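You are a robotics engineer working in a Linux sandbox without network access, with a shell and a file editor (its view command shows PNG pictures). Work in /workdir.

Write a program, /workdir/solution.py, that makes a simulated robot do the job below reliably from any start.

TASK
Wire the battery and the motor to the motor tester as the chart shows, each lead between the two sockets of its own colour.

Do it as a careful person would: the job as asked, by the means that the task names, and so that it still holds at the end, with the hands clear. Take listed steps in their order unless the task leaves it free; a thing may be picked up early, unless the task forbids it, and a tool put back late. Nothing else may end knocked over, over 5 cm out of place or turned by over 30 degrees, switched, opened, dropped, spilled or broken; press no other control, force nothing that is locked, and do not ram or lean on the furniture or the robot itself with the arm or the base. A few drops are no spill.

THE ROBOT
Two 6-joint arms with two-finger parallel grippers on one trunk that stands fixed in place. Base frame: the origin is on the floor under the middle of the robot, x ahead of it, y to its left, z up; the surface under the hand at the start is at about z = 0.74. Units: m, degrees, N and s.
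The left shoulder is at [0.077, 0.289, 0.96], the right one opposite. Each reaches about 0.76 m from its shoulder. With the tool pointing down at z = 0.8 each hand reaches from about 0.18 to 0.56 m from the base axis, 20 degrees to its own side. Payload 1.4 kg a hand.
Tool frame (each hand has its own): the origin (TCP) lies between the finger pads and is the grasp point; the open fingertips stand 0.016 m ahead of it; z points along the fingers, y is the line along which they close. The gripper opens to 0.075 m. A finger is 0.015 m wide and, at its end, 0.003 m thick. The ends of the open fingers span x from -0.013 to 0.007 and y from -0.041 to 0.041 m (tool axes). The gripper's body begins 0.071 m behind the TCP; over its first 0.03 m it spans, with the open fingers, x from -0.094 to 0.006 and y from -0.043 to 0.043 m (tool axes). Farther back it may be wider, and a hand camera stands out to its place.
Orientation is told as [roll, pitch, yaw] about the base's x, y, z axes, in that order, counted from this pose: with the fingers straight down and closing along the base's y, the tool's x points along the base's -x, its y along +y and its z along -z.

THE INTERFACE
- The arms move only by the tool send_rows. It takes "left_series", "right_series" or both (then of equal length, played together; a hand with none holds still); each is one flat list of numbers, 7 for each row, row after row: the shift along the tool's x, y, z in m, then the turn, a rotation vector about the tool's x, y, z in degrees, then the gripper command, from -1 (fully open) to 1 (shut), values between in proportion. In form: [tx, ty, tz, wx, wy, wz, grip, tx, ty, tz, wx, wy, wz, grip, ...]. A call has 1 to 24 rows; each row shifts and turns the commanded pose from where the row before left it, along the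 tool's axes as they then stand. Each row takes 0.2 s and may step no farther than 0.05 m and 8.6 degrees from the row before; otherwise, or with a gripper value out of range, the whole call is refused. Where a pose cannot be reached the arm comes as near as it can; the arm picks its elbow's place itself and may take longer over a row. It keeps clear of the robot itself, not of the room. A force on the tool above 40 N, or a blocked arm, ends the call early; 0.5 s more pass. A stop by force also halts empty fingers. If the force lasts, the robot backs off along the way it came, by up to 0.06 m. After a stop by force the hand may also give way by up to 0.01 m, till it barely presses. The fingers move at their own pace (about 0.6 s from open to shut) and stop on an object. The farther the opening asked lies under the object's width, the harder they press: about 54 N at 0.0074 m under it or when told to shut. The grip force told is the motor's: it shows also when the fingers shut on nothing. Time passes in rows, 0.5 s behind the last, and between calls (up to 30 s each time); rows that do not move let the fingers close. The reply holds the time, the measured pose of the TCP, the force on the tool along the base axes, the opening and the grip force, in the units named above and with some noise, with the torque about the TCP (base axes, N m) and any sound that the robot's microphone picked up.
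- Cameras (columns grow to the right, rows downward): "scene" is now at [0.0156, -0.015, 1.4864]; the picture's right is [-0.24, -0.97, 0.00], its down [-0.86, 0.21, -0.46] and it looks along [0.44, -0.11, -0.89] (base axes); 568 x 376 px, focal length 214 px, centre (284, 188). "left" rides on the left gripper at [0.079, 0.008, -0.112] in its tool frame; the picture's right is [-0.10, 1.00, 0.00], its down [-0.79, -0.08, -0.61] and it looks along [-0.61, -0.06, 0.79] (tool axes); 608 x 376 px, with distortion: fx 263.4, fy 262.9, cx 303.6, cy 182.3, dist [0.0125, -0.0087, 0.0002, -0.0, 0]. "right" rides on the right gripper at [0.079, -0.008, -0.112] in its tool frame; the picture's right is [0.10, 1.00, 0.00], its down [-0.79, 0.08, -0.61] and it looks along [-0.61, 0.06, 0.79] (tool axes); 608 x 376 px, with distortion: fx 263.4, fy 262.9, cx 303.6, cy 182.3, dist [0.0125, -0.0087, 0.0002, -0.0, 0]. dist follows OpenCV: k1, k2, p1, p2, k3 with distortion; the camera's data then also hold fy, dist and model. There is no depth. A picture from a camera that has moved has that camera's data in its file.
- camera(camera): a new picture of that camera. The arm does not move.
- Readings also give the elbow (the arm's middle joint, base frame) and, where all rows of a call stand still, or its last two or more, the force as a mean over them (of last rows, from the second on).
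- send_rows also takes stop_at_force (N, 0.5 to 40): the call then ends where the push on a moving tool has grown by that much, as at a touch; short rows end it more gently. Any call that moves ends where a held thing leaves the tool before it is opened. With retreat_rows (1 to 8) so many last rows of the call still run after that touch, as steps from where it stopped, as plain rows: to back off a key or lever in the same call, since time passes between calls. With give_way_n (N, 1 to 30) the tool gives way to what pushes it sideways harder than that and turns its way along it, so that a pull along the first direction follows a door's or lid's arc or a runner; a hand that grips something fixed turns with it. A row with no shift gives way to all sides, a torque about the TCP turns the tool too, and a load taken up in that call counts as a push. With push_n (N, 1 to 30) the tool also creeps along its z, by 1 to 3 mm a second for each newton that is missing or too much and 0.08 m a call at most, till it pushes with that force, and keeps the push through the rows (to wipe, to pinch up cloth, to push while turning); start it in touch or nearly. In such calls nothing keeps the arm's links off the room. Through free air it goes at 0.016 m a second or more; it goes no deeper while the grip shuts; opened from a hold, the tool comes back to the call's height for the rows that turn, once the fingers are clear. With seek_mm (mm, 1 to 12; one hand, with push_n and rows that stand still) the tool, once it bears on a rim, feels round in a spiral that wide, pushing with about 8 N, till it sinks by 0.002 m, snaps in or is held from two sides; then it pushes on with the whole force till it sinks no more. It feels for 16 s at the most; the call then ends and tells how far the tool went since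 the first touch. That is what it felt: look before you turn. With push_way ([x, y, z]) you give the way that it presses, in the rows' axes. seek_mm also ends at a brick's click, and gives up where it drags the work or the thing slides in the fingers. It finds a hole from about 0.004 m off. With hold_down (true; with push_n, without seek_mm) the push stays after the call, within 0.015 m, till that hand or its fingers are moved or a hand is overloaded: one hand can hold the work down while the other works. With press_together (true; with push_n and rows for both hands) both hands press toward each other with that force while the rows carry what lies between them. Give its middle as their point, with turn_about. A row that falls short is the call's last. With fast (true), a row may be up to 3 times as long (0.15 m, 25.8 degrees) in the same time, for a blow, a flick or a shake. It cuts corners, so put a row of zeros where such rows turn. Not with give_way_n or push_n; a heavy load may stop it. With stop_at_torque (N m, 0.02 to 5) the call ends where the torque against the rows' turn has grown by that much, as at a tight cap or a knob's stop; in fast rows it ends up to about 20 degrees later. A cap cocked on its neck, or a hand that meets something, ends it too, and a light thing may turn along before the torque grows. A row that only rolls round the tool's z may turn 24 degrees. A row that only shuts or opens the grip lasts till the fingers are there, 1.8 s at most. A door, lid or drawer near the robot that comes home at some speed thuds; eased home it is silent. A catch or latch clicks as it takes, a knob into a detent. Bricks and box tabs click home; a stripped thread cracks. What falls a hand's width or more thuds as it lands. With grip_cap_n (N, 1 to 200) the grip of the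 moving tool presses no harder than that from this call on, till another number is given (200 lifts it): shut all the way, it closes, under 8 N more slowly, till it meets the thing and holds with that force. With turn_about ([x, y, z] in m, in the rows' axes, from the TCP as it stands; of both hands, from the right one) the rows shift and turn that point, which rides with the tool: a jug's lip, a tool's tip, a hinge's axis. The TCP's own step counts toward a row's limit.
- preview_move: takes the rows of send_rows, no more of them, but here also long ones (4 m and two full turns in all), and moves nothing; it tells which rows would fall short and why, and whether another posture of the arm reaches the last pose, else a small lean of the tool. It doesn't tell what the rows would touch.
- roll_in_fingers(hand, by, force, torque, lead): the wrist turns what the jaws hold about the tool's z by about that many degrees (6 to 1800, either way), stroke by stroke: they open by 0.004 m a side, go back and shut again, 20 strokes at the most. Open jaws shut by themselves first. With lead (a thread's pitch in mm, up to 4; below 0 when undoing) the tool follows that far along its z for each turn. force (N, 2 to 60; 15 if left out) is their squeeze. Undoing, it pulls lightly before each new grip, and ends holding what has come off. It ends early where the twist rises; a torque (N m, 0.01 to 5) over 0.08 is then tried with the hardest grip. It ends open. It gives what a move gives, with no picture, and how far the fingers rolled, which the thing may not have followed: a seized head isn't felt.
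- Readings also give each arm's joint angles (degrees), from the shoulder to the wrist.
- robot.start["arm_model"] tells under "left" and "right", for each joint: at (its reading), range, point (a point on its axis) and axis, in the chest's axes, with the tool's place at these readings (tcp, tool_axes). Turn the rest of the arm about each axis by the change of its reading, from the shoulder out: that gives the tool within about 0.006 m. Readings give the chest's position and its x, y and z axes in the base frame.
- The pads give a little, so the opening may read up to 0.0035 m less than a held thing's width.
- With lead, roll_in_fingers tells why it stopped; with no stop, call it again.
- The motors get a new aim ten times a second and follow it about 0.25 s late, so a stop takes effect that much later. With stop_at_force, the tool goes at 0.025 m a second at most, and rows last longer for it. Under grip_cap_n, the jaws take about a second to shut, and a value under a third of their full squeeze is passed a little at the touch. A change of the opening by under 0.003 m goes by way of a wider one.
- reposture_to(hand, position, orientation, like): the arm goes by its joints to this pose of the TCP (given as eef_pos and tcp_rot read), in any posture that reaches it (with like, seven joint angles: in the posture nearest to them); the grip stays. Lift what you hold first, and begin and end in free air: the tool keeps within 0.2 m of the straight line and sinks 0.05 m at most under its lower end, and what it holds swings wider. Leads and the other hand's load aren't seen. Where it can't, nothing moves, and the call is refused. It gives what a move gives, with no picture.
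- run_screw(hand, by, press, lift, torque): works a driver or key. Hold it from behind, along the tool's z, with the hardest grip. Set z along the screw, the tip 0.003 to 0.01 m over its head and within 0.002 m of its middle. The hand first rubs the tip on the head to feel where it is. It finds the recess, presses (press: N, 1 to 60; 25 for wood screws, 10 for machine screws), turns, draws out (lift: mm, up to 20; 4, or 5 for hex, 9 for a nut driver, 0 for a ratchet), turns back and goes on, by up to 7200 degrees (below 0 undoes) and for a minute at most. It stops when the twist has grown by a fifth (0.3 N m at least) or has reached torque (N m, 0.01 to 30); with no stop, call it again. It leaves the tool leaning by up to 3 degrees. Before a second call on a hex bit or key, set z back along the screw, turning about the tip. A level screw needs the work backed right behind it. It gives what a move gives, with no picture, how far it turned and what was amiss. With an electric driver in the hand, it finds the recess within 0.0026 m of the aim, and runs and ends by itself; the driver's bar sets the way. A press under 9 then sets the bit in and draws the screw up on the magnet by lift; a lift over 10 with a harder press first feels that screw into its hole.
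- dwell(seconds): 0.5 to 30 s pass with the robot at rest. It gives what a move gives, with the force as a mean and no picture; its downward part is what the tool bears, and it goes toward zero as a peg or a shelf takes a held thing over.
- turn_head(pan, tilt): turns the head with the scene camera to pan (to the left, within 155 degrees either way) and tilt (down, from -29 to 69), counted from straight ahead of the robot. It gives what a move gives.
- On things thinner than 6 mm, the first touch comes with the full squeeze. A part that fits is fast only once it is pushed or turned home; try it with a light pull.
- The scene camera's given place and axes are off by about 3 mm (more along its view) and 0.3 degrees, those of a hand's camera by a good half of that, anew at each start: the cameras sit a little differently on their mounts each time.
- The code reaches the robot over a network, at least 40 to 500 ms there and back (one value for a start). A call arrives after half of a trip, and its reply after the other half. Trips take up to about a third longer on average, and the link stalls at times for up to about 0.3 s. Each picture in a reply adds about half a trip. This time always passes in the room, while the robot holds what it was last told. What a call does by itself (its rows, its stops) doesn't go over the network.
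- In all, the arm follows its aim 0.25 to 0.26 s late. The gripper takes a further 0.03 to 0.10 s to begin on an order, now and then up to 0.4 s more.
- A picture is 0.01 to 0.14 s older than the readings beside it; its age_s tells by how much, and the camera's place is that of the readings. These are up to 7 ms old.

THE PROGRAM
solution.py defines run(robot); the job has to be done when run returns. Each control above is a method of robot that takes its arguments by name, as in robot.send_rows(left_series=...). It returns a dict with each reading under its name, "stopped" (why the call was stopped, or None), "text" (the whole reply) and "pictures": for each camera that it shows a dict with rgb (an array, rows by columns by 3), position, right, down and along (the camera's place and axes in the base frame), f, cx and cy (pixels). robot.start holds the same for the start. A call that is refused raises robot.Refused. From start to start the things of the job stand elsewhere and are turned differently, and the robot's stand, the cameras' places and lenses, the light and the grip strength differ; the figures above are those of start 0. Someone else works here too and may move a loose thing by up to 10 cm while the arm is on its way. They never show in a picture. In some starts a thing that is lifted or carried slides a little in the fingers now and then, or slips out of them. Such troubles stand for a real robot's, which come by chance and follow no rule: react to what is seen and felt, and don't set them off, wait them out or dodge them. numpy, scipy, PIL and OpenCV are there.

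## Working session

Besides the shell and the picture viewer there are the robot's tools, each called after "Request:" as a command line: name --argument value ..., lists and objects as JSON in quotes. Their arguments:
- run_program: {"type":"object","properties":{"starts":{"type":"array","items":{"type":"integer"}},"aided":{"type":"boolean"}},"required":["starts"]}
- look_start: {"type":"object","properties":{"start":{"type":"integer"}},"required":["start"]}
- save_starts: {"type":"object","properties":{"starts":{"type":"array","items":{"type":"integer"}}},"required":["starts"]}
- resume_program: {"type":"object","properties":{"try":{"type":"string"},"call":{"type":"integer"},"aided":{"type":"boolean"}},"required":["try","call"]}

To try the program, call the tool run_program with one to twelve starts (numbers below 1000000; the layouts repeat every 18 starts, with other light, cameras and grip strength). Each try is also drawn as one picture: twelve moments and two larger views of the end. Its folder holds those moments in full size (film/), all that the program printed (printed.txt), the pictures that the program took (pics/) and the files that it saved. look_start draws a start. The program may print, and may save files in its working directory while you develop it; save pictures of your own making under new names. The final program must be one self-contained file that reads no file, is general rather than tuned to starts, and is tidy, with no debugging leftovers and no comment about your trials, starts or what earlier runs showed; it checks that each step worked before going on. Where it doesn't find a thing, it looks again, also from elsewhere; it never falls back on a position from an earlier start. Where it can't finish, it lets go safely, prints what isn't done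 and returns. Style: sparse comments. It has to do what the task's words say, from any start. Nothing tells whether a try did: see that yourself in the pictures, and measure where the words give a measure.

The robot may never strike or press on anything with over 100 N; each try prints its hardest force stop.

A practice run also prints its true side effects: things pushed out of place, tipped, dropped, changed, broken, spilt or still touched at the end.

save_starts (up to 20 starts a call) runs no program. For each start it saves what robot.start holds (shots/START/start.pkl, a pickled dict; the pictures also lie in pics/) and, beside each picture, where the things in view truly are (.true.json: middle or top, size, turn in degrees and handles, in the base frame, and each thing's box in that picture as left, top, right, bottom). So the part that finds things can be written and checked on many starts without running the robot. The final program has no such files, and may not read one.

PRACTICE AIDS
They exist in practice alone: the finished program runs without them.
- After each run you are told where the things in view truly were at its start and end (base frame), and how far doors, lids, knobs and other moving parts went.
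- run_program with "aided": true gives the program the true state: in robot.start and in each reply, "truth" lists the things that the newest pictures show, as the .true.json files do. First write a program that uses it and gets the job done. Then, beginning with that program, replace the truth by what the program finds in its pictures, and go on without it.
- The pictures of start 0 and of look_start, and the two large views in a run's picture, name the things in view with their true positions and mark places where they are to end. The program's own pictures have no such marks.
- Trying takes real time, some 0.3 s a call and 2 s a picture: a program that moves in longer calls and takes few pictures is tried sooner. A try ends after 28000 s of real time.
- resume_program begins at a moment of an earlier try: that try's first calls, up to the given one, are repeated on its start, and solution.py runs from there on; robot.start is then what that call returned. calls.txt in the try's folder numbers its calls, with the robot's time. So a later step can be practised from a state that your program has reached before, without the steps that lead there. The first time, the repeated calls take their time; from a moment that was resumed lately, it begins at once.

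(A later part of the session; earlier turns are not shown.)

```bash
cd /workdir; ls; wc -l src/*.py dev_exp1.py; cat src/a_geom.py
```

```text
base_dev.py
dev_exp1.py
kin.py
lib0.py
mont.py
pics
runs
shots
solution.py
src
start0
study1.py
study2.py
study3.py
study4.py
t1.py
t2.py
truecam.py
v
vis.py
  235 src/a_geom.py
  268 src/b_vision.py
   89 src/c_arm.py
   95 src/d_job.py
   63 dev_exp1.py
  750 total
"""Wires the battery and the motor to the motor tester with the five banana leads."""
import cv2
import numpy as np
from scipy.optimize import least_squares
from scipy.spatial.transform import Rotation

TABLE = 0.74
SOCKET_Z = TABLE + 0.030
PLUG_Z = TABLE + 0.006
RING = 0.0095

# Sockets on each front panel, in m to the left of its middle.
PANELS = {
    'battery': {'red': 0.014, 'black': -0.014},
    'tester': {'red': 0.062, 'black': 0.034, 'blue': -0.006, 'yellow': -0.034, 'orange': -0.062},
    'motor': {'blue': 0.028, 'yellow': 0.0, 'orange': -0.028},
}
COLOURS = tuple(PANELS['tester'])

# A plug along its own x axis, and its radii.
BOOT, REAR, FRONT, TIP = -0.031, -0.021, 0.007, 0.0215
BODY_R, PIN_R, BOOT_R = 0.006, 0.002, (0.0041, 0.0025)

# Convex pieces of a finger in tool axes, y counted from its pad.
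FINGER = (
    1e-3 * np.array([[4, 0, 16], [-5.5, 0, 16], [4, 3, 16], [-5.5, 3, 16],
                     [5, 0, -4], [-27, 0, -4], [5, 7, -4], [-27, 7, -4]]),
    1e-3 * np.array([[5, 0, -4], [-27, 0, -4], [5, 7, -4], [-27, 7, -4],
                     [6, 0, -52], [-75, 1, -52], [6, 25, -52], [-75, 25, -52]]),
)
GRIPPER_BODY = 1e-3 * np.array([[x, y, z] for x in (-90, 6) for y in (-62, 62) for z in (-54, -110)])
FINGERTIP = np.array([0.004, 0.0, 0.016])
FULL_OPEN = 0.075
DOWN = np.diag([-1.0, 1.0, -1.0])
UP = np.array([0.0, 0.0, 1.0])
rad = np.radians


def unit(v):
    return v / np.linalg.norm(v, axis=-1, keepdims=True)


def ramp(x, zero, one):
    return np.clip((x - zero) / (one - zero), 0, 1)


def wrap(angle):
    return (angle + np.pi) % (2 * np.pi) - np.pi


def turn(vector):
    return cv2.Rodrigues(np.asarray(vector, float))[0]


def turn_of(R):
    return Rotation.from_matrix(R).as_rotvec()


def axes(yaw, pitch=0.0):
    cy, sy, cp, sp = np.cos(yaw), np.sin(yaw), np.cos(pitch), np.sin(pitch)
    return np.array([[cy * cp, -sy, cy * sp], [sy * cp, cy, sy * sp], [-sp, 0, cp]])


def nearest_rotation(M):
    u, _, vt = np.linalg.svd(np.asarray(M, float))
    return u @ vt


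class Pose:
    def __init__(self, p, R):
        self.p, self.R = np.asarray(p, float), R

    def __matmul__(self, other):
        return Pose(self.p + self.R @ other.p, self.R @ other.R)

    def __call__(self, points):
        return self.p + np.asarray(points) @ self.R.T

    def inv(self):
        return Pose(-self.R.T @ self.p, self.R.T)

    def shifted(self, d):
        return Pose(self.p + d, self.R)

    def along(self, distance):
        return self.shifted(self.R[:, 0] * distance)


def hand_pose(p, yaw, lean):
    """The hand points down, its fingers leaning forward along yaw."""
    return Pose(p, axes(yaw, -lean) @ DOWN)


def plug_pose(v):
    return Pose(v[:3], axes(v[3], v[4]))


def plug_values(pose):
    a = pose.R[:, 0]
    return np.r_[pose.p, np.arctan2(a[1], a[0]), -np.arcsin(a[2])]


def socket_pose(panel, offset):
    """At the mouth of the hole, x pointing into it."""
    R = axes(panel[2])
    return Pose(np.array([panel[0], panel[1], SOCKET_Z]) + offset * R[:, 1], R)


class Camera:
    def __init__(self, picture, pose=None):
        self.picture = picture
        self.pose = pose or Pose(picture['position'], nearest_rotation(
            np.array([picture['right'], picture['down'], picture['along']]).T))
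        self.f = np.array([picture['f'], picture.get('fy', picture['f'])])
        self.c = np.array([picture['cx'], picture['cy']])
        self.k = picture.get('dist', (0.0, 0.0))

    def bulge(self, n):
        r = np.minimum((n * n).sum(-1, keepdims=True), 2.5)
        return 1 + self.k[0] * r + self.k[1] * r * r

    def pixels(self, points):
        q = (points - self.pose.p) @ self.pose.R
        n = q[..., :2] / np.maximum(q[..., 2:], 1e-3)
        return n * self.bulge(n) * self.f + self.c

    def on_level(self, uv, z):
        n = (np.asarray(uv, float) - self.c) / self.f
        d = np.append(n / self.bulge(n), 1) @ self.pose.R.T
        return self.pose.p + d * (z - self.pose.p[2]) / min(d[2], -1e-3)


class Chain:
    """Kinematics of one arm."""

    def __init__(self, start, side):
        model = start['arm_model'][side]
        chest = Pose(start['chest position'], np.array(start['chest axes'], float).T)
        self.used = [i for i, a in enumerate(model['axis']) if np.any(a)]
        self.home = rad(model['at'])[self.used]
        self.limits = rad(model['range'])[self.used]
        self.points = chest(np.array(model['point'])[self.used])
        self.axes = unit(np.array(model['axis'])[self.used] @ chest.R.T)
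        self.tool = Pose(chest(model['tcp']), nearest_rotation(chest.R @ np.array(model['tool_axes']).T))

    def forward(self, q):
        R, t, points, ways = np.eye(3), np.zeros(3), [], []
        for p, a, d in zip(self.points, self.axes, q - self.home):
            points.append(R @ p + t)
            ways.append(R @ a)
            Q = turn(ways[-1] * d)
            R, t = Q @ R, Q @ (t - points[-1]) + points[-1]
        return Pose(t, R) @ self.tool, np.array(points), np.array(ways)

    def jacobian(self, q):
        pose, points, ways = self.forward(q)
        return pose, np.c_[np.cross(ways, pose.p - points), ways].T

    def inverse(self, goal):
        q, scale = self.home, np.array([1, 1, 1, 0.2, 0.2, 0.2])
        for _ in range(30):
            pose, J = self.jacobian(q)
            J = J * scale[:, None]
            miss = np.r_[goal.p - pose.p, turn_of(goal.R @ pose.R.T)] * scale
            if np.linalg.norm(miss) < 2e-5:
                break
            step = J.T @ np.linalg.solve(J @ J.T + 1e-5 * np.eye(6), miss)
            q = np.clip(q + step * min(1, 0.4 / abs(step).max()), *self.limits.T)
        return q, np.linalg.norm(miss)

    def margin(self, goal):
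        """Degrees left to the nearest joint limit; below zero out of reach."""
        q, miss = self.inverse(goal)
        if miss > 1e-3:
            return -1000 * miss
        return np.degrees(np.minimum(q - self.limits[:, 0], self.limits[:, 1] - q).min())


class Belief:
    """One Gaussian over named groups of unknowns."""

    def __init__(self):
        self.mean, self.cov, self.index = np.zeros(0), np.zeros((0, 0)), {}

    def __contains__(self, name):
        return name in self.index

    def __getitem__(self, name):
        return self.mean[self.index[name]]

    def put(self, name, mean, spread):
        if name not in self.index:
            self.index[name] = len(self.mean) + np.arange(len(mean))
            self.mean, self.cov = np.pad(self.mean, (0, len(mean))), np.pad(self.cov, (0, len(mean)))
        i = self.index[name]
        self.mean[i] = mean
        self.cov[i, :] = self.cov[:, i] = 0
        self.loosen(name, spread)

    def loosen(self, name, spread):
        i = self.index[name]
        self.cov[i, i] += np.square(spread)

    def solve(self, names, residuals, guess=None):
        """Best values of these groups given residuals(values), which are in standard deviations."""
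        i = np.concatenate([self.index[n] for n in names])
        cuts = np.cumsum([len(self.index[n]) for n in names])[:-1]
        root = np.linalg.cholesky(self.cov[np.ix_(i, i)] + 1e-14 * np.eye(len(i)))

        def values(z):
            return dict(zip(names, np.split(self.mean[i] + root @ z, cuts)))

        z = np.zeros(len(i)) if guess is None else guess.z
        for _ in range(3):
            r = residuals(values(z))
            J = np.array([residuals(values(z + 1e-4 * e)) - r for e in np.eye(len(i))]).T / 1e-4
            step = np.zeros(len(i))
            for width in (8, 4, 2, 1, 1):
                weighted = J.T / (1 + ((r + J @ step) / width) ** 2)
                H = weighted @ J + np.eye(len(i))
                step = -np.linalg.solve(H, weighted @ r + z)
            z = z + step
            if step @ H @ step < 0.3:
                break
        return Fit(values(z), z, H, i, root)

    def accept(self, fit):
        gain = np.linalg.solve(fit.root, self.cov[fit.rows]).T
        self.mean = self.mean + gain @ fit.z
        self.cov = self.cov - gain @ (np.eye(len(fit.z)) - np.linalg.inv(fit.H)) @ gain.T


class Fit:
    def __init__(self, values, z, H, rows, root):
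        self.values, self.z, self.H, self.rows, self.root = values, z, H, rows, root
```

```bash
cd /workdir; cat src/b_vision.py
```

```text
def sample(image, uv):
    uv = np.asarray(uv, np.float32)
    out = cv2.remap(image, uv.reshape(-1, uv.shape[-2], 2), None, cv2.INTER_LINEAR,
                    borderMode=cv2.BORDER_CONSTANT)
    return out.reshape(uv.shape[:-1] + image.shape[2:])


def white_balance(rgb, before):
    """Gains that give the green mat its own colour, and the mat's brightness."""
    px = cv2.blur(rgb, (5, 5))[::3, ::3].reshape(-1, 3) + 1.0
    tint = np.log(px[:, [0, 2]] / px[:, 1:2])
    mat = (px[:, 1] > 45) & (tint.sum(1) < -0.14) & (tint[:, 0] < 0.02) & (tint.min(1) > -0.45)
    if mat.sum() < 1000:
        return before
    red, blue = np.median(tint[mat], 0)
    return np.exp([-0.15 - red, 0, -0.135 - blue]), np.median(px[mat, 1])


def colour_maps(image, level):
    """How much each pixel looks like each material, from 0 to 1."""
    smooth = cv2.GaussianBlur(image, (0, 0), 0.6)
    r, g, b = cv2.split(smooth)
    top = smooth.max(2)
    sat = (top - smooth.min(2)) / (top + 8)
    hue = np.degrees(np.arctan2(1.732 * (g - b), 2 * r - g - b))
    green = (g - (r + b) / 2) / (g + 8)
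    mat = ramp(green, 0.06, 0.1) * ramp(sat, 0.3, 0.22)
    light = g * (cv2.GaussianBlur(mat, (0, 0), 12) + 0.01) / (cv2.GaussianBlur(g * mat, (0, 0), 12) + 0.01 * level)
    strong = ramp(sat, 0.3, 0.55)
    maps = {
        'red': strong * ramp(hue, -30, -15) * ramp(hue, 15, 10),
        'orange': strong * ramp(hue, 10, 15) * ramp(hue, 36, 30),
        'yellow': strong * ramp(hue, 36, 44) * ramp(hue, 75, 62),
        'gold': ramp(sat, 0.25, 0.5) * ramp(hue, 28, 36) * ramp(hue, 80, 62),
        'blue': ramp(sat, 0.25, 0.48) * ramp(hue, -175, -160) * ramp(hue, -105, -120),
        'black': ramp(light, 0.85, 0.6) * ramp(green, 0.13, 0.06) * ramp(sat, 0.35, 0.22),
        'dark': ramp(light, 0.85, 0.6) * ramp(sat, 0.4, 0.3),
        'panel': ramp(light, 0.7, 0.9) * ramp(sat, 0.3, 0.18),
    }
    return {name: m.astype(np.float32) for name, m in maps.items()}


def plug_corners():
    t = (np.arange(8) + 0.5) * np.pi / 4
    r = BODY_R / np.cos(np.pi / 8)
    return np.array([[x, r * np.cos(a), r * np.sin(a)] for x in (REAR, FRONT) for a in t])


def plug_outline(camera, pose):
    """Points of a plug's outline in its own axes, their outward normals in the picture, and their parts."""
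    corners, x = plug_corners(), np.array([1.0, 0, 0])
    eye = pose.inv()(camera.pose.p)
    side = unit(np.array([0, -eye[2], eye[1]]))
    height = np.hypot(eye[1], eye[2])
    found = []

    def line(a, b, inner, part):
        u, v, w = camera.pixels(pose([a, b, inner]))
        length = np.linalg.norm(v - u)
        if length > 1.5:
            n = np.array([v[1] - u[1], u[0] - v[0]]) / length
            count = int(np.clip(length / 3, 1, 8))
            found.extend((a + (b - a) * (k + 0.5) / count, n * np.sign(n @ (u - w)), part) for k in range(count))

    hull = cv2.convexHull(camera.pixels(pose(corners)).astype(np.float32), returnPoints=False)[:, 0]
    for a, b in zip(corners[hull], corners[np.roll(hull, 1)]):
        if a[0] != b[0]:
            line(a, b, corners.mean(0), 'side')
        elif a[0] == FRONT:
            line(a, b, corners.mean(0), 'front')
        elif abs((a + b) @ side / 2) > BOOT_R[0] + 0.0005:
            line(a, b, corners.mean(0), 'rear')
    boot = REAR - 0.002 - 0.0045 * abs(eye[0] - REAR) / height
    pin = FRONT + 0.001 + BODY_R * max(0, FRONT - eye[0]) / height
    for s in (side, -side):
        if boot > BOOT + 0.002:
            line(x * boot + s * np.interp(boot, (BOOT, REAR), BOOT_R[::-1]), x * BOOT + s * BOOT_R[1], x * BOOT, 'boot')
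        if pin < TIP - 0.005:
            line(x * pin + s * PIN_R, x * (TIP - 0.004) + s * PIN_R, x * pin, 'pin')
    ball = x * (TIP - 0.0015)
    sight = unit(ball - eye)
    ahead = unit(x - sight * sight[0])
    for t in (-0.6, -0.2, 0.2, 0.6):
        point = ball + 0.0015 * (ahead * np.cos(t) + side * np.sin(t))
        u, w = camera.pixels(pose([point, ball]))
        found.append((point, unit(u - w), 'tip'))
    return [np.array(column) for column in zip(*found)]


def circle(radius, count):
    t = (np.arange(count) + 0.5) * 2 * np.pi / count
    return np.c_[np.zeros(count), radius * np.cos(t), radius * np.sin(t)]


def plug_templates(yaw, cell):
    """Seen from above: where a plug has its colour, where its pin, and where neither."""
    n = int(0.04 / cell)
    y, x = np.mgrid[-n:n + 1, -n:n + 1] * cell * 1e3
    s, t = x * np.cos(yaw) + y * np.sin(yaw), abs(y * np.cos(yaw) - x * np.sin(yaw))

    def patch(*boxes):
        area = np.any([(s > a) & (s < b) & (t >= c) & (t < d) for a, b, c, d in boxes], 0)
        return (area / area.sum()).astype(np.float32)

    return (0.6 * patch((-21, 7, 0, 5)) + 0.1 * patch((-34, -21, 0, 2)), 0.3 * patch((14, 21, 0, 1.7)),
            0.7 * patch((-22, 8, 8.5, 11.5), (17, 23, 3.5, 7), (-39, -31, 5, 8), (25, 29, 0, 4)))


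class Outline:
    """Edge points found in a picture for model points that move with place(values)."""

    def __init__(self, place, points, normals, seen, weights, parts=None):
        self.place, self.points, self.normals = place, points, normals
        self.seen, self.weights, self.parts = seen, weights, parts

    def misses(self, camera, values):
        return ((camera.pixels(self.place(values)(self.points)) - self.seen) * self.normals).sum(1)

    def residuals(self, camera, values):
        miss = self.misses(camera, values)
        return self.weights * (miss - 0.5 * (miss @ self.weights) / (self.weights.sum() + 1e-9)) / 0.8

    def hits(self, camera, values):
        return self.weights * (abs(self.misses(camera, values)) < 1.3)


class View:
    """One picture of a hand's camera with the readings that belong to it."""

    def __init__(self, arm, picture):
        self.arm, self.picture, self.q = arm, picture, arm.q
        self.read = Camera(picture).pose @ arm.mount.inv()
        arm.balance = white_balance(picture['rgb'], arm.balance)
        self.image = (picture['rgb'] * arm.balance[0]).astype(np.float32)
        self.maps = colour_maps(self.image, arm.balance[1])
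        self.free = np.ones(self.image.shape[:2], np.float32)
        self.width = arm.width
        own = Camera(picture, arm.mount.shifted(arm.belief[arm.side][12:]))
        for sign in (1, -1):
            for piece in FINGER:
                self.hide(own.pixels((piece + [0, arm.width / 2, 0]) * [1, sign, 1]))
        self.hide(own.pixels(GRIPPER_BODY))
        self.cached = None, None

    def hide(self, uv):
        hull = cv2.convexHull(np.round(np.clip(uv, -2000, 2000) * 16).astype(np.int32))
        cv2.fillConvexPoly(self.free, hull, 0.0, shift=4)

    def hand(self, values):
        error = values[self.arm.side]
        if self.cached[0] != error.tobytes():
            self.cached = error.tobytes(), self.arm.corrected(self.read, self.q, error)
        return self.cached[1]

    def camera(self, values):
        return Camera(self.picture, self.hand(values) @ self.arm.mount.shifted(values[self.arm.side][12:]))

    def edges(self, uv, normals, reach, inner, outer=None):
        """Along each normal, the place where inner material gives way to outer, and how clear that is."""
        t = np.arange(-reach - 3, reach + 3.01, 0.5)
        line = uv[:, None] + t[:, None] * normals[:, None]
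        colour, inside = sample(self.image, line), inner(line)
        step = np.clip(np.roll(inside, 4, 1) - np.roll(inside, -4, 1), 0, 1)
        if outer is not None:
            step = step * np.roll(outer(line), -4, 1)
        slope = np.roll(colour, 1, 1) - np.roll(colour, -1, 1)
        score = step ** 2 * np.sqrt(np.linalg.norm(slope, axis=2)) * np.exp(-0.5 * (t / (reach + 1)) ** 2)
        row, best = np.arange(len(uv)), (score * (abs(t) <= reach)).argmax(1)
        near = np.clip(best[:, None] + np.arange(-3, 4), 0, len(t) - 1)
        change = colour[row, near[:, 0]] - colour[row, near[:, -1]]
        mass = np.clip((slope[row[:, None], near] * change[:, None]).sum(2), 0, None) ** 2 + 1e-9
        seen = uv + normals * ((mass * t[near]).sum(1) / mass.sum(1))[:, None]
        return seen, ramp(step[row, best], 0.2, 0.55)

    def clear(self, uv, normals):
        return sample(self.free, uv[:, None] + np.array([-2, 0, 2.5])[:, None] * normals[:, None]).min(1) > 0.9

    def material(self, name):
        return lambda uv: sample(self.maps[name], uv)

    def plug_edges(self, values, place, colour, reach):
        camera, pose = self.camera(values), place(values)
        points, normals, parts = plug_outline(camera, pose)
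        uv = camera.pixels(pose(points))
        metal = np.isin(parts, ('pin', 'tip'))[:, None]
        seen, weights = self.edges(uv, normals, reach, lambda line: np.where(
            metal, sample(self.maps['gold'], line), sample(self.maps[colour], line)))
        clear = self.clear(uv, normals) | (metal[:, 0] & (sample(self.free, uv) > 0.5))
        return Outline(place, points[clear], normals[clear], seen[clear], weights[clear], parts[clear])

    def ring_edges(self, values, device, colour, reach):
        def place(v):
            return socket_pose(v[device], PANELS[device][colour])

        camera, pose, points = self.camera(values), place(values), circle(RING, 24)
        uv = camera.pixels(pose(points))
        tangent = unit(np.roll(uv, 1, 0) - np.roll(uv, -1, 0) + 1e-9)
        normals = tangent[:, ::-1] * [1, -1]
        normals *= np.sign(((uv - uv.mean(0)) * normals).sum(1))[:, None]
        seen, weights = self.edges(uv, normals, reach, self.material(ring_material(colour)), self.material('panel'))
        clear = self.clear(uv, normals)
        return Outline(place, points[clear], normals[clear], seen[clear], weights[clear])

    def rings_in_sight(self, values, devices):
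        camera, found = self.camera(values), []
        for device in devices:
            for colour, offset in PANELS[device].items():
                pose = socket_pose(values[device], offset)
                way = pose.p - camera.pose.p
                uv = camera.pixels(pose.p)
                if (unit(way) @ pose.R[:, 0] > 0.4 and np.linalg.norm(way) < 0.48
                        and np.all(uv > 0) and np.all(uv < self.free.shape[::-1])):
                    found.append((device, colour))
        return found

    def ring_shift(self, values, rings, radius):
        """The shift in pixels that lays the expected rings onto those in the picture."""
        camera = self.camera(values)
        steps = np.arange(-radius, radius + 0.1, 1.5)
        shifts = np.stack(np.meshgrid(steps, steps), -1).reshape(-1, 1, 2)
        score = -0.25 * (shifts[:, 0] ** 2).sum(1) / radius ** 2
        for device, colour in rings:
            pose = socket_pose(values[device], PANELS[device][colour])
            inside = sample(self.maps[ring_material(colour)] * self.free, camera.pixels(pose(circle(0.007, 12))) + shifts)
            around = sample(self.maps['panel'] * self.free, camera.pixels(pose(circle(0.0122, 12))) + shifts)
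            score = score + (0.5 if colour == 'black' else 1) * (inside * around).mean(1) ** 2
        return shifts[score.argmax(), 0], score.max()

    def ring_blobs(self, values, colour):
        """Middles of the round patches of a colour, as if they were at the sockets' height."""
        camera, found = self.camera(values), []
        count, _, stats, middles = cv2.connectedComponentsWithStats(((self.maps[colour] * self.free) > 0.5).astype(np.uint8))
        for k in range(1, count):
            pose = Pose(camera.on_level(middles[k], SOCKET_Z), np.eye(3))
            area = cv2.contourArea(camera.pixels(pose(circle(RING, 16))).astype(np.float32))
            around = sample(self.maps['panel'], camera.pixels(pose(circle(0.0135, 16)))).mean()
            if np.linalg.norm(pose.p - camera.pose.p) < 0.55 and 0.45 * area < stats[k, 4] < 1.8 * area and around > 0.75:
                found.append(pose.p)
        return found

    def plug_guesses(self, values, colour, middle, half, count=4, yaws=None, z=PLUG_Z):
        """Likely places of lying plugs within a box, best first, as (score, plug values)."""
        cell = 0.001
        xs, ys = (np.arange(m - h - 0.04, m + h + 0.04, cell) for m, h in zip(middle, half))
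        grid = np.stack(np.broadcast_arrays(xs[None], ys[:, None], z), -1)
        uv = self.camera(values).pixels(grid)
        body, gold = (sample(self.maps[name] * self.free, uv) for name in (colour, 'gold'))
        either = np.maximum(body, gold)
        best, way = np.full(body.shape, -1.0), np.zeros(body.shape)
        for yaw in rad(np.arange(0, 360, 10)) if yaws is None else yaws:
            on_body, on_pin, beside = plug_templates(yaw, cell)
            score = cv2.filter2D(body, -1, on_body) + cv2.filter2D(gold, -1, on_pin) - cv2.filter2D(either, -1, beside)
            way[score > best] = yaw
            best = np.maximum(best, score)
        best[np.any(abs(grid[..., :2] - middle[:2]) > half[:2], -1)] = -1
        found = []
        while len(found) < count and best.max() > 0.4:
            i = np.unravel_index(best.argmax(), best.shape)
            found.append((best[i], np.r_[grid[i], wrap(way[i]), 0]))
            local = plug_pose(found[-1][1]).inv()(grid)
            best[(abs(local[..., 0] + 0.01) < 0.03) & (abs(local[..., 1]) < 0.007)] = -1
        return found


def ring_material(colour):
    return 'dark' if colour == 'black' else colour
```

```bash
cd /workdir; cat src/c_arm.py src/d_job.py dev_exp1.py
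```

```text
class Arm:
    """Moves one hand to true poses. Its part of the belief: joint offsets, their slopes, the camera's shift."""

    def __init__(self, robot, side, belief):
        self.robot, self.side, self.belief = robot, side, belief
        self.sign = 1 if side == 'left' else -1
        self.chain = Chain(robot.start, side)
        self.mount = self.chain.tool.inv() @ Camera(robot.start['pictures'][side]).pose
        self.balance = np.ones(3), 100.0
        self.grip = -1.0
        self.note(robot.start)
        self.aim, self.last_q = self.read, self.q
        self.middle_q = self.chain.inverse(hand_pose([0.42, 0.12 * self.sign, 0.8], 0, rad(15)))[0]
        belief.put(side, np.zeros(15), np.r_[rad([1.5, 3, 3, 3, 2, 4]), [0.025] * 6, [0.001] * 3])
        lever = self.chain.jacobian(self.middle_q)[1][:3]
        belief.accept(belief.solve([side], lambda v: lever @ v[side][:6] / 0.007))

    def note(self, reply):
        self.read = Pose(reply[self.side + '_eef_pos'],
                         Rotation.from_euler('xyz', reply[self.side + '_tcp_rot'], degrees=True).as_matrix() @ DOWN)
        self.q = rad(reply[self.side + '_joint angles'])[self.chain.used]
        self.width = reply[self.side + '_grip_width']
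        self.force = np.array(reply[self.side + '_force'])

    def corrected(self, pose, q, error, way=1):
        slip = error[:6] + error[6:12] * (q - self.middle_q)
        return self.chain.forward(q + way * slip)[0] @ self.chain.forward(q)[0].inv() @ pose

    def pose(self):
        return self.corrected(self.read, self.q, self.belief[self.side])

    def as_read(self, pose):
        error, guess = self.belief[self.side], pose
        for _ in range(2):
            guess = guess @ self.corrected(guess, self.chain.inverse(guess)[0], error).inv() @ pose
        return guess

    def margin(self, pose):
        return self.chain.margin(self.as_read(pose))

    def rows_to(self, goal, step, hold=0):
        shift, spin = goal.p - self.aim.p, turn_of(self.aim.R.T @ goal.R)
        count = int(max(1, np.ceil(np.linalg.norm(shift) / step), np.ceil(np.linalg.norm(spin) / min(rad(7), 6 * step))))
        rows = [np.r_[(self.aim.R @ turn(spin * k / count)).T @ shift / count, np.degrees(spin) / count, self.grip]
                for k in range(count)]
        self.aim = goal
        return rows + [np.r_[np.zeros(6), self.grip]] * hold

    def send(self, rows, **options):
        for k in range(0, len(rows), 24):
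            reply = self.robot.send_rows(**{self.side + '_series': np.ravel(rows[k:k + 24]).tolist()}, **options)
            self.note(reply)
            if reply['stopped'] or 'out of reach' in reply['text']:
                self.aim = self.read
                break
        off = self.aim.inv() @ self.read
        if 'push_n' in options or np.linalg.norm(off.p) > 0.012 or np.linalg.norm(turn_of(off.R)) > rad(2.5):
            self.aim = self.read
        return reply

    def go(self, *legs, **options):
        """Each leg is a true pose and the length of a row on the way to it."""
        rows = []
        for pose, step in legs:
            rows += self.rows_to(self.as_read(pose), step)
        return self.send(rows, **options)

    def nudge(self, pose, step=0.002, **options):
        """Moves the command by what the reading lacks, which takes up the joints' sticking."""
        goal = self.as_read(pose)
        return self.send(self.rows_to(Pose(self.aim.p + goal.p - self.read.p, goal.R @ self.read.R.T @ self.aim.R), step),
                         **options)

    def open_to(self, width):
        self.grip = float(np.clip(1 - 2 * width / FULL_OPEN, -1, 1))

    def wait(self, rows=1, **options):
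        return self.send(self.rows_to(self.aim, 1, rows - 1), **options)

    def look(self):
        picture = self.robot.camera(camera=self.side)['pictures'][self.side]
        moved = abs(self.q - self.last_q)
        self.belief.loosen(self.side, np.r_[np.hypot(rad(0.08), 0.012 * moved + 0.004 * moved.max()), np.zeros(9)])
        self.last_q = self.q
        view = View(self, picture)
        self.read = view.read
        return view


def lying(values):
    return plug_pose(values['plug'])


def in_hand(values):
    """The held plug in tool axes."""
    return Pose(np.zeros(3), DOWN) @ plug_pose(values['held'])


class Job:
    def __init__(self, robot):
        self.robot, self.belief = robot, Belief()
        self.arms = [Arm(robot, side, self.belief) for side in ('left', 'right')]

    def socket(self, device, colour):
        return socket_pose(self.belief[device], PANELS[device][colour])

    def track(self, view, plug=None, radius=20):
        """Updates the belief from a picture. plug is (group, place, colour, first guess or None)."""
        belief = self.belief
        rings = view.rings_in_sight(belief, [d for d in PANELS if d in belief])
        marks = []
        if rings:
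            shift, score = view.ring_shift(belief, rings, radius)
            rings = rings if score > 0.3 else []
            for device, colour in rings:
                marks.append((lambda v, d=device, c=colour: socket_pose(v[d], PANELS[d][c]).p,
                              view.camera(belief).pixels(self.socket(device, colour).p) + shift))
        names = [view.arm.side] + sorted({device for device, _ in rings})
        if plug:
            group, place, plug_colour, guess = plug
            names.append(group)
            for s in (REAR, TIP):
                marks.append((lambda v, s=s: place(v).along(s).p,
                              view.camera(belief).pixels((guess or place(belief)).along(s).p)))
        if not marks:
            return 0, None
        fit = belief.solve(names, lambda v: np.concatenate([view.camera(v).pixels(at(v)) - uv for at, uv in marks]) / 1.5)
        for reach in (5, 3, 2):
            outlines = [view.ring_edges(fit.values, device, colour, reach) for device, colour in rings]
            outlines = [o for o in outlines if o.weights.sum() > 5]
            if plug:
                outlines.append(view.plug_edges(fit.values, place, plug_colour, reach))
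            if not outlines:
                return 0, None

            def residuals(v):
                camera = view.camera(v)
                return np.concatenate([o.residuals(camera, v) for o in outlines])

            fit = belief.solve(names, residuals, fit)
        belief.accept(fit)
        hits = [o.hits(view.camera(belief), belief) for o in outlines]
        view.outlines = outlines
        return sum(h.sum() for h in (hits[:-1] if plug else hits)), hits[-1].mean() if plug else None

    def spot_devices(self, view):
        belief = self.belief
        for _ in range(2):
            blobs = {c: view.ring_blobs(belief, c) for c in ('red', 'blue', 'yellow', 'orange')}
            triples = [(y, b - o) for y in blobs['yellow'] for b in blobs['blue'] for o in blobs['orange']
                       if np.linalg.norm((b + o) / 2 - y) < 0.005 and 0.044 < np.linalg.norm(b - o) < 0.07 and b[1] > o[1]]
            if 'tester' in belief:
                break
            for middle, span in triples:
                if any(np.linalg.norm(middle + span * 96 / 56 - red) < 0.016 for red in blobs['red']):
                    belief.put('tester', np.r_[(middle + span * 34 / 56)[:2], np.arctan2(-span[0], span[1])], [0.03, 0.03, 0.2])
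                    self.track(view)
                    break
            else:
                return
        tester = socket_pose(belief['tester'], 0)
        for device, places, offset, sign in (('motor', [t[0] for t in triples], 0, -1), ('battery', blobs['red'], 0.014, 1)):
            for place in places:
                ahead, left, _ = tester.inv()(place)
                if device not in belief and abs(ahead) < 0.04 and 0.11 < sign * left < 0.3:
                    belief.put(device, np.r_[(place - offset * tester.R[:, 1])[:2], belief['tester'][2]], [0.02, 0.02, 0.04])
                    self.track(view)

    def park(self, arm):
        arm.open_to(0.0)
        here = arm.pose()
        arm.go((here.shifted(UP * max(0, 0.86 - here.p[2])), 0.04), (hand_pose([0.3, 0.38 * arm.sign, 0.93], 0, rad(10)), 0.045))

    def survey(self):
        for arm, other in (self.arms, self.arms[::-1]):
            self.park(other)
            arm.open_to(0.002)
            for x, y, z, lean in ((0.34, 0.06, 0.91, 28), (0.40, 0.16, 0.86, 32)):
                arm.go((hand_pose([x, y * arm.sign, z], 0, rad(lean)), 0.045))
                view = arm.look()
                self.track(view, radius=45)
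                self.spot_devices(view)

import pickle
np.set_printoptions(precision=4, suppress=True, linewidth=200)
LOG=[]
_look=Arm.look
def look(self):
    v=_look(self); LOG.append(dict(side=self.side,pic=v.picture,q=v.q,width=v.width)); return v
Arm.look=look
def truth(job,colour):
    rep=job.robot.camera(camera='scene') if 0 else job.last
    return [(t['centre'],t['yaw'],t['tilt']) for t in rep['truth'] if t['name']==colour+' plug']
_send=Arm.send
def send(self,rows,**o):
    r=_send(self,rows,**o); JOB.last=r
    extra=[l for l in r['text'].split('\n') if not any(l.startswith(k) for k in('time_s','left_','right_','chest','head',"left joints","right joints"))]
    print('   send',self.side,len(rows),o,'->',self.pose().p,'F',self.force,'w',self.width,r[self.side+'_gripper_force'],extra)
    return r
Arm.send=send
def put_in(job,arm,colour,device,which,lean=rad(20)):
    b=job.belief
    T=[t for t in job.robot.start['truth'] if t['name']==colour+' plug'] if which==0 else [t for t in job.last['truth'] if t['name']==colour+' plug' and t['centre'][2]<0.76]
    t=max(T,key=lambda t:t['centre'][1]);print('plug',t)
    b.put('plug',np.r_[t['centre'][:2],PLUG_Z,rad(t['yaw']+90),0],[0.02,0.02,0.001,0.2,0.03])
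    def grasp(h,back=0):
        P=lying(b);pose=hand_pose(np.zeros(3),b['plug'][3],lean)
        tip=P.along(-0.016-back).p*[1,1,0]+UP*(TABLE+h)
        return pose.shifted(tip-pose(FINGERTIP))
    arm.open_to(0.03)
    arm.go((arm.pose().shifted(UP*max(0,0.83-arm.pose().p[2])),0.04),(grasp(0.07),0.04),(grasp(0.045),0.015))
    for h in(0.016,None):
        v=arm.look();g=v.plug_guesses(b,colour,b['plug'][:2],np.array([0.025,0.025]),1)
        print('track',g,job.track(v,('plug',lying,colour,plug_pose(g[0][1]))),b['plug'])
        if h:arm.go((grasp(h),0.005))
    arm.go((grasp(0.008),0.003));arm.go((grasp(-0.006),0.002),stop_at_force=4)
    print('tip height',arm.pose()(FINGERTIP)[2]-TABLE)
    v=arm.look();print('track',job.track(v,('plug',lying,colour,None)),b['plug'],'tip height',arm.pose()(FINGERTIP)[2]-TABLE)
    arm.open_to(0);arm.wait(1)
    rel=plug_values(Pose(np.zeros(3),DOWN)@arm.pose().inv()@lying(b));print('rel',rel);rel[1]=rel[3]=0
    b.put('held',rel,[0.001,0.001,0.001,0.02,0.03])
    v=arm.look();held=('held',lambda x:v.hand(x)@in_hand(x),colour,None)
    print('track',job.track(v,held),b['held'],truth(job,colour))
    def at(gap,up=0): return job.socket(device,colour).along(-TIP-gap).shifted(UP*up)@in_hand(b).inv()
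    arm.go((arm.pose().shifted(UP*0.04),0.015),(at(0.035,0.015),0.025),(at(0.025),0.005))
    for gap in(0.01,0.004,None):
        v=arm.look();print('track',job.track(v,held),b['held'],'tip',(job.socket(device,colour).inv()@arm.pose()@in_hand(b)).along(TIP).p,(arm.pose()@in_hand(b)).p,truth(job,colour))
        if gap==0.01:arm.go((at(gap),0.002))
        elif gap:arm.nudge(at(gap),0.0015)
    way=arm.read.R.T@arm.as_read(at(0)).R@in_hand(b).R[:,0]
    r=arm.wait(2,push_n=15,seek_mm=3,push_way=way.tolist());print(r.keys())
    v=arm.look();print('track',job.track(v,held),b['held'],'tip',(job.socket(device,colour).inv()@arm.pose()@in_hand(b)).along(TIP).p,truth(job,colour))
    arm.open_to(0.02);arm.wait(2);v=arm.look();print(truth(job,colour))
    arm.go((arm.pose().shifted(np.array([-0.008,0,0.025])),0.006),(arm.pose().shifted(np.array([-0.06,0,0.08])),0.03));v=arm.look();arm.wait(1);print(truth(job,colour))
def run(robot):
    global JOB
    JOB=job=Job(robot)
    try:
        job.survey()
        for d in PANELS:print(d,job.belief[d])
        for a in job.arms:print(np.degrees(job.belief[a.side][:6]))
        put_in(job,job.arms[1],'blue','tester',0)
        put_in(job,job.arms[1],'blue','motor',1)
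    finally:
        pickle.dump(LOG,open('log.pkl','wb'))
```

Request:
run_program --starts '[0]' --aided true

```text
start 0: the program crashed; ended at 68 s after 32 calls; force stops 0; side effects: none; picture: runs/006_start0/film.png
truly, at the start (base frame, m): black lead middle [0.349, 0.218, 0.743]; black plug middle [0.438, 0.244, 0.746], turned -89.0 degrees; black plug middle [0.439, 0.196, 0.746], turned -89.0 degrees; orange lead middle [0.321, 0.086, 0.743]; orange plug middle [0.412, 0.064, 0.746], turned -118.0 degrees; orange plug middle [0.389, 0.022, 0.746], turned -118.0 degrees; red lead middle [0.356, -0.057, 0.743]; red plug middle [0.444, -0.027, 0.746], turned -86.0 degrees; red plug middle [0.447, -0.074, 0.746], turned -86.0 degrees; blue lead middle [0.301, -0.125, 0.743]; blue plug middle [0.393, -0.114, 0.746], turned -98.0 degrees; blue plug middle [0.386, -0.162, 0.746], turned -98.0 degrees; yellow lead middle [0.295, -0.308, 0.743]; yellow plug middle [0.36, -0.242, 0.746], turned -59.0 degrees; yellow plug middle [0.385, -0.284, 0.746], turned -59.0 degrees; brown card tray left inner wall middle [0.363, -0.386, 0.741], turned to 0.0 degrees (shut 90.0, open 0.0)
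truly, at the end (base frame, m): black lead middle [0.349, 0.218, 0.743]; black plug middle [0.438, 0.244, 0.746], turned -89.0 degrees; black plug middle [0.439, 0.196, 0.746], turned -89.0 degrees; orange lead middle [0.321, 0.086, 0.743]; orange plug middle [0.412, 0.064, 0.746], turned -118.0 degrees; orange plug middle [0.389, 0.022, 0.746], turned -118.0 degrees; red lead middle [0.359, -0.056, 0.743]; red plug middle [0.446, -0.026, 0.746], turned -88.0 degrees; red plug middle [0.449, -0.074, 0.746], turned -85.0 degrees; blue lead middle [0.365, -0.061, 0.752]; blue plug middle [0.474, -0.046, 0.769], turned -91.0 degrees; blue plug middle [0.391, -0.164, 0.746], turned -148.0 degrees; yellow lead middle [0.295, -0.308, 0.743]; yellow plug middle [0.36, -0.242, 0.746], turned -59.0 degrees; yellow plug middle [0.385, -0.284, 0.746], turned -59.0 degrees; wiring chart middle [0.703, -0.032, 0.873], turned -85.0 degrees
truly, parts that move: brown card tray left inner wall turns from 90 (shut) to 0 (open) degrees: 0 at the start, 0 to 0 on the way, 0 at the end
.0, 90), ([0.388, -0.163, 0.746], -131.0, 90)]
   send right 9 {} -> [ 0.4308 -0.0478  0.7813] F [-3.3 -1.6 -0.8] w 0.0109 53.9 []
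track (np.float32(169.2599), np.float32(1.0)) [ 0.0133 -0.0002 -0.0163 -0.0131  0.3537] tip [-0.0086  0.001   0.0011] [ 0.4487 -0.0476  0.7709] [([0.458, -0.045, 0.771], -90.0, 91), ([0.388, -0.163, 0.746], -135.0, 90)]
   send right 4 {} -> [ 0.4348 -0.0483  0.7802] F [-2.4 -1.2  1.1] w 0.0109 54.3 []
track (np.float32(165.97845), np.float32(0.8888889)) [ 0.0133 -0.0001 -0.0163 -0.0135  0.3502] tip [-0.0045 -0.0001 -0.0007] [ 0.4528 -0.0487  0.7691] [([0.462, -0.046, 0.769], -90.0, 90), ([0.388, -0.163, 0.746], -135.0, 90)]
   send right 2 {'push_n': 15, 'seek_mm': 3, 'push_way': [-0.9369197577458261, -0.006976475432545427, 0.34947488655988923]} -> [ 0.4544 -0.0513  0.7871] F [-13.9  -3.6   7.9] w 0.0109 53.8 ['the right tool went since the first touch: [0.0032, 0.0, 0.0054]']
dict_keys(['stopped', 'text', 'time_s', 'left_eef_pos', 'left_tcp_rot', 'left_force', 'left_mean force', 'left_moment', 'left_grip_width', 'left_gripper_force', 'left_joint angles', 'left_elbow', 'right_eef_pos', 'right_tcp_rot', 'right_force', 'right_mean force', 'right_moment', 'right_grip_width', 'right_gripper_force', 'right_joint angles', 'right_elbow', "right joints allow a turn about the tool's z of", 'the right tool went since the first touch', 'chest position', 'chest axes', 'head pan, tilt', 'truth', 'pictures'])
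track (np.float32(174.0), np.float32(0.22222222)) [ 0.0132 -0.0001 -0.0163 -0.0135  0.3506] tip [ 0.0081 -0.0003 -0.0011] [([0.475, -0.047, 0.774], -87.0, 77), ([0.389, -0.165, 0.746], -148.0, 90)]
   send right 2 {} -> [ 0.4613 -0.0474  0.7869] F [-13.1  -2.8   7.2] w 0.0199 0.3 []
[([0.474, -0.046, 0.769], -91.0, 93)]
   send right 8 {} -> [ 0.4365 -0.0397  0.855 ] F [ 3.   1.9 -0.7] w 0.0199 0.1 []
   send right 1 {} -> [ 0.4355 -0.0405  0.854 ] F [ 2.   1.3 -0.2] w 0.0199 0.0 []
[([0.474, -0.046, 0.769], -91.0, 93)]
Traceback (most recent call last):
  File "solution.py", line 748, in run
    put_in(job,job.arms[1],'blue','motor',1)
    ~~~~~~^^^^^^^^^^^^^^^^^^^^^^^^^^^^^^^^^^
  File "solution.py", line 709, in put_in
    t=max(T,key=lambda t:t['centre'][1]);print('plug',t)
ValueError: max() iterable argument is empty
```

```bash
cd /workdir; cat runs/006_start0/printed.txt | cut -c1-330; ls runs/006_start0/pics | head -60
```

```text
   send right 6 {} -> [ 0.2997 -0.3825  0.9301] F [0.9 0.  0.1] w 0.0 41.7 []
   send left 4 {} -> [0.3382 0.0605 0.9102] F [ 1.7 -1.9  0. ] w 0.001 0.1 []
   send left 3 {} -> [0.3992 0.163  0.8614] F [ 1.1 -0.3  0.2] w 0.001 0.1 []
   send left 7 {} -> [0.3015 0.3817 0.9264] F [-1.7 -0.1 -1.9] w 0.0001 42.2 []
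   send right 8 {} -> [ 0.3389 -0.0559  0.9087] F [-0.9 -1.2  0.2] w 0.002 0.0 []
   send right 3 {} -> [ 0.4023 -0.157   0.8609] F [0.1 0.1 0. ] w 0.002 0.2 []
battery [0.4809 0.1331 0.0152]
tester [ 0.4818 -0.041   0.0045]
motor [ 0.4826 -0.2163  0.0016]
[-0.1496  1.3006 -2.041   3.195   0.2135 -0.9301]
[-1.1917  1.4025 -1.4981  3.7704 -1.4461 -2.4639]
plug {'name': 'blue plug', 'centre': [0.393, -0.114, 0.746], 'size': [0.012, 0.012, 0.042], 'yaw': -98.0, 'tilt': 90, 'foot_top_z': [0.74, 0.752]}
   send right 6 {} -> [ 0.375  -0.1119  0.8026] F [1.3 0.1 1.4] w 0.0303 0.0 []
track [(np.float64(0.9594013690948486), array([ 0.387 , -0.113 ,  0.746 , -0.1745,  0.    ]))] (np.float32(141.43329), np.float32(1.0)) [ 0.3858 -0.1157  0.7459 -0.1461  0.0215]
   send right 6 {} -> [ 0.3682 -0.1134  0.7731] F [ 0.4 -1.1  1.1] w 0.0303 0.2 []
track [(np.float64(0.9080679416656494), array([ 0.3878, -0.1147,  0.746 , -0.1745,  0.    ]))] (np.float32(77.9775), np.float32(1.0)) [ 0.3857 -0.1156  0.7461 -0.1478  0.0155]
   send right 3 {} -> [ 0.368  -0.1135  0.765 ] F [-0.2 -0.9  0.1] w 0.0303 0.0 []
   send right 7 {'stop_at_force': 4} -> [ 0.3674 -0.1138  0.7574] F [-1.3 -1.7  1.2] w 0.0303 0.2 ["stopped in row 6 (right hand): the force on the tool changed by as much as was asked; the commanded pose now lies on the row's line, as far along as the tool got"]
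tip height 0.001043110215834031
track (np.float32(22.0), np.float32(0.90079665)) [ 0.3859 -0.1154  0.7462 -0.1501  0.0155] tip height 0.00040813933042394
   send right 1 {} -> [ 0.3683 -0.1135  0.7574] F [1.4 0.4 1.8] w 0.0109 54.3 []
rel [ 0.0127  0.0007 -0.0167 -0.0049  0.3705]
track (np.float32(23.0), np.float32(1.0)) [ 0.0132 -0.0002 -0.0164 -0.0059  0.3599] [([0.393, -0.114, 0.746], -99.0, 90), ([0.386, -0.162, 0.746], -98.0, 90)]
   send right 11 {} -> [ 0.4148 -0.0478  0.7815] F [-1.2 -1.8  0.5] w 0.0109 53.8 []
track (np.float32(172.01854), np.float32(1.0)) [ 0.0133 -0.0002 -0.0163 -0.0103  0.3586] tip [-0.0285  0.0008 -0.0008] [ 0.4291 -0.0475  0.7692] [([0.438, -0.045, 0.769], -90.0, 90), ([0.388, -0.163, 0.746], -131.0, 90)]
   send right 9 {} -> [ 0.4308 -0.0478  0.7813] F [-3.3 -1.6 -0.8] w 0.0109 53.9 []
track (np.float32(169.2599), np.float32(1.0)) [ 0.0133 -0.0002 -0.0163 -0.0131  0.3537] tip [-0.0086  0.001   0.0011] [ 0.4487 -0.0476  0.7709] [([0.458, -0.045, 0.771], -90.0, 91), ([0.388, -0.163, 0.746], -135.0, 90)]
   send right 4 {} -> [ 0.4348 -0.0483  0.7802] F [-2.4 -1.2  1.1] w 0.0109 54.3 []
track (np.float32(165.97845), np.float32(0.8888889)) [ 0.0133 -0.0001 -0.0163 -0.0135  0.3502] tip [-0.0045 -0.0001 -0.0007] [ 0.4528 -0.0487  0.7691] [([0.462, -0.046, 0.769], -90.0, 90), ([0.388, -0.163, 0.746], -135.0, 90)]
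   send right 2 {'push_n': 15, 'seek_mm': 3, 'push_way': [-0.9369197577458261, -0.006976475432545427, 0.34947488655988923]} -> [ 0.4544 -0.0513  0.7871] F [-13.9  -3.6   7.9] w 0.0109 53.8 ['the right tool went since the first touch: [0.0032, 0.0, 0.0054]']
dict_keys(['stopped', 'text', 'time_s', 'left_eef_pos', 'left_tcp_rot', 'left_force', 'left_mean force', 'left_moment', 'left_grip_width', 'left_gripper_force', 'left_joint angles', 'left_elbow', 'right_eef_pos', 'right_tcp_rot', 'right_force', 'right_mean force', 'right_moment', 'right_grip_width', 'right_gripper_force', 'right
track (np.float32(174.0), np.float32(0.22222222)) [ 0.0132 -0.0001 -0.0163 -0.0135  0.3506] tip [ 0.0081 -0.0003 -0.0011] [([0.475, -0.047, 0.774], -87.0, 77), ([0.389, -0.165, 0.746], -148.0, 90)]
   send right 2 {} -> [ 0.4613 -0.0474  0.7869] F [-13.1  -2.8   7.2] w 0.0199 0.3 []
[([0.474, -0.046, 0.769], -91.0, 93)]
   send right 8 {} -> [ 0.4365 -0.0397  0.855 ] F [ 3.   1.9 -0.7] w 0.0199 0.1 []
   send right 1 {} -> [ 0.4355 -0.0405  0.854 ] F [ 2.   1.3 -0.2] w 0.0199 0.0 []
[([0.474, -0.046, 0.769], -91.0, 93)]
Traceback (most recent call last):
  File "solution.py", line 748, in run
    put_in(job,job.arms[1],'blue','motor',1)
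    ~~~~~~^^^^^^^^^^^^^^^^^^^^^^^^^^^^^^^^^^
  File "solution.py", line 709, in put_in
    t=max(T,key=lambda t:t['centre'][1]);print('plug',t)
ValueError: max() iterable argument is empty
000_left.json
000_left.png
000_right.json
000_right.png
000_scene.json
000_scene.png
003_left.json
003_left.png
006_left.json
006_left.png
010_right.json
010_right.png
012_right.json
012_right.png
015_right.json
015_right.png
017_right.json
017_right.png
021_right.json
021_right.png
023_right.json
023_right.png
026_right.json
026_right.png
029_right.json
029_right.png
031_right.json
031_right.png
034_right.json
034_right.png
036_right.json
036_right.png
039_right.json
039_right.png
```

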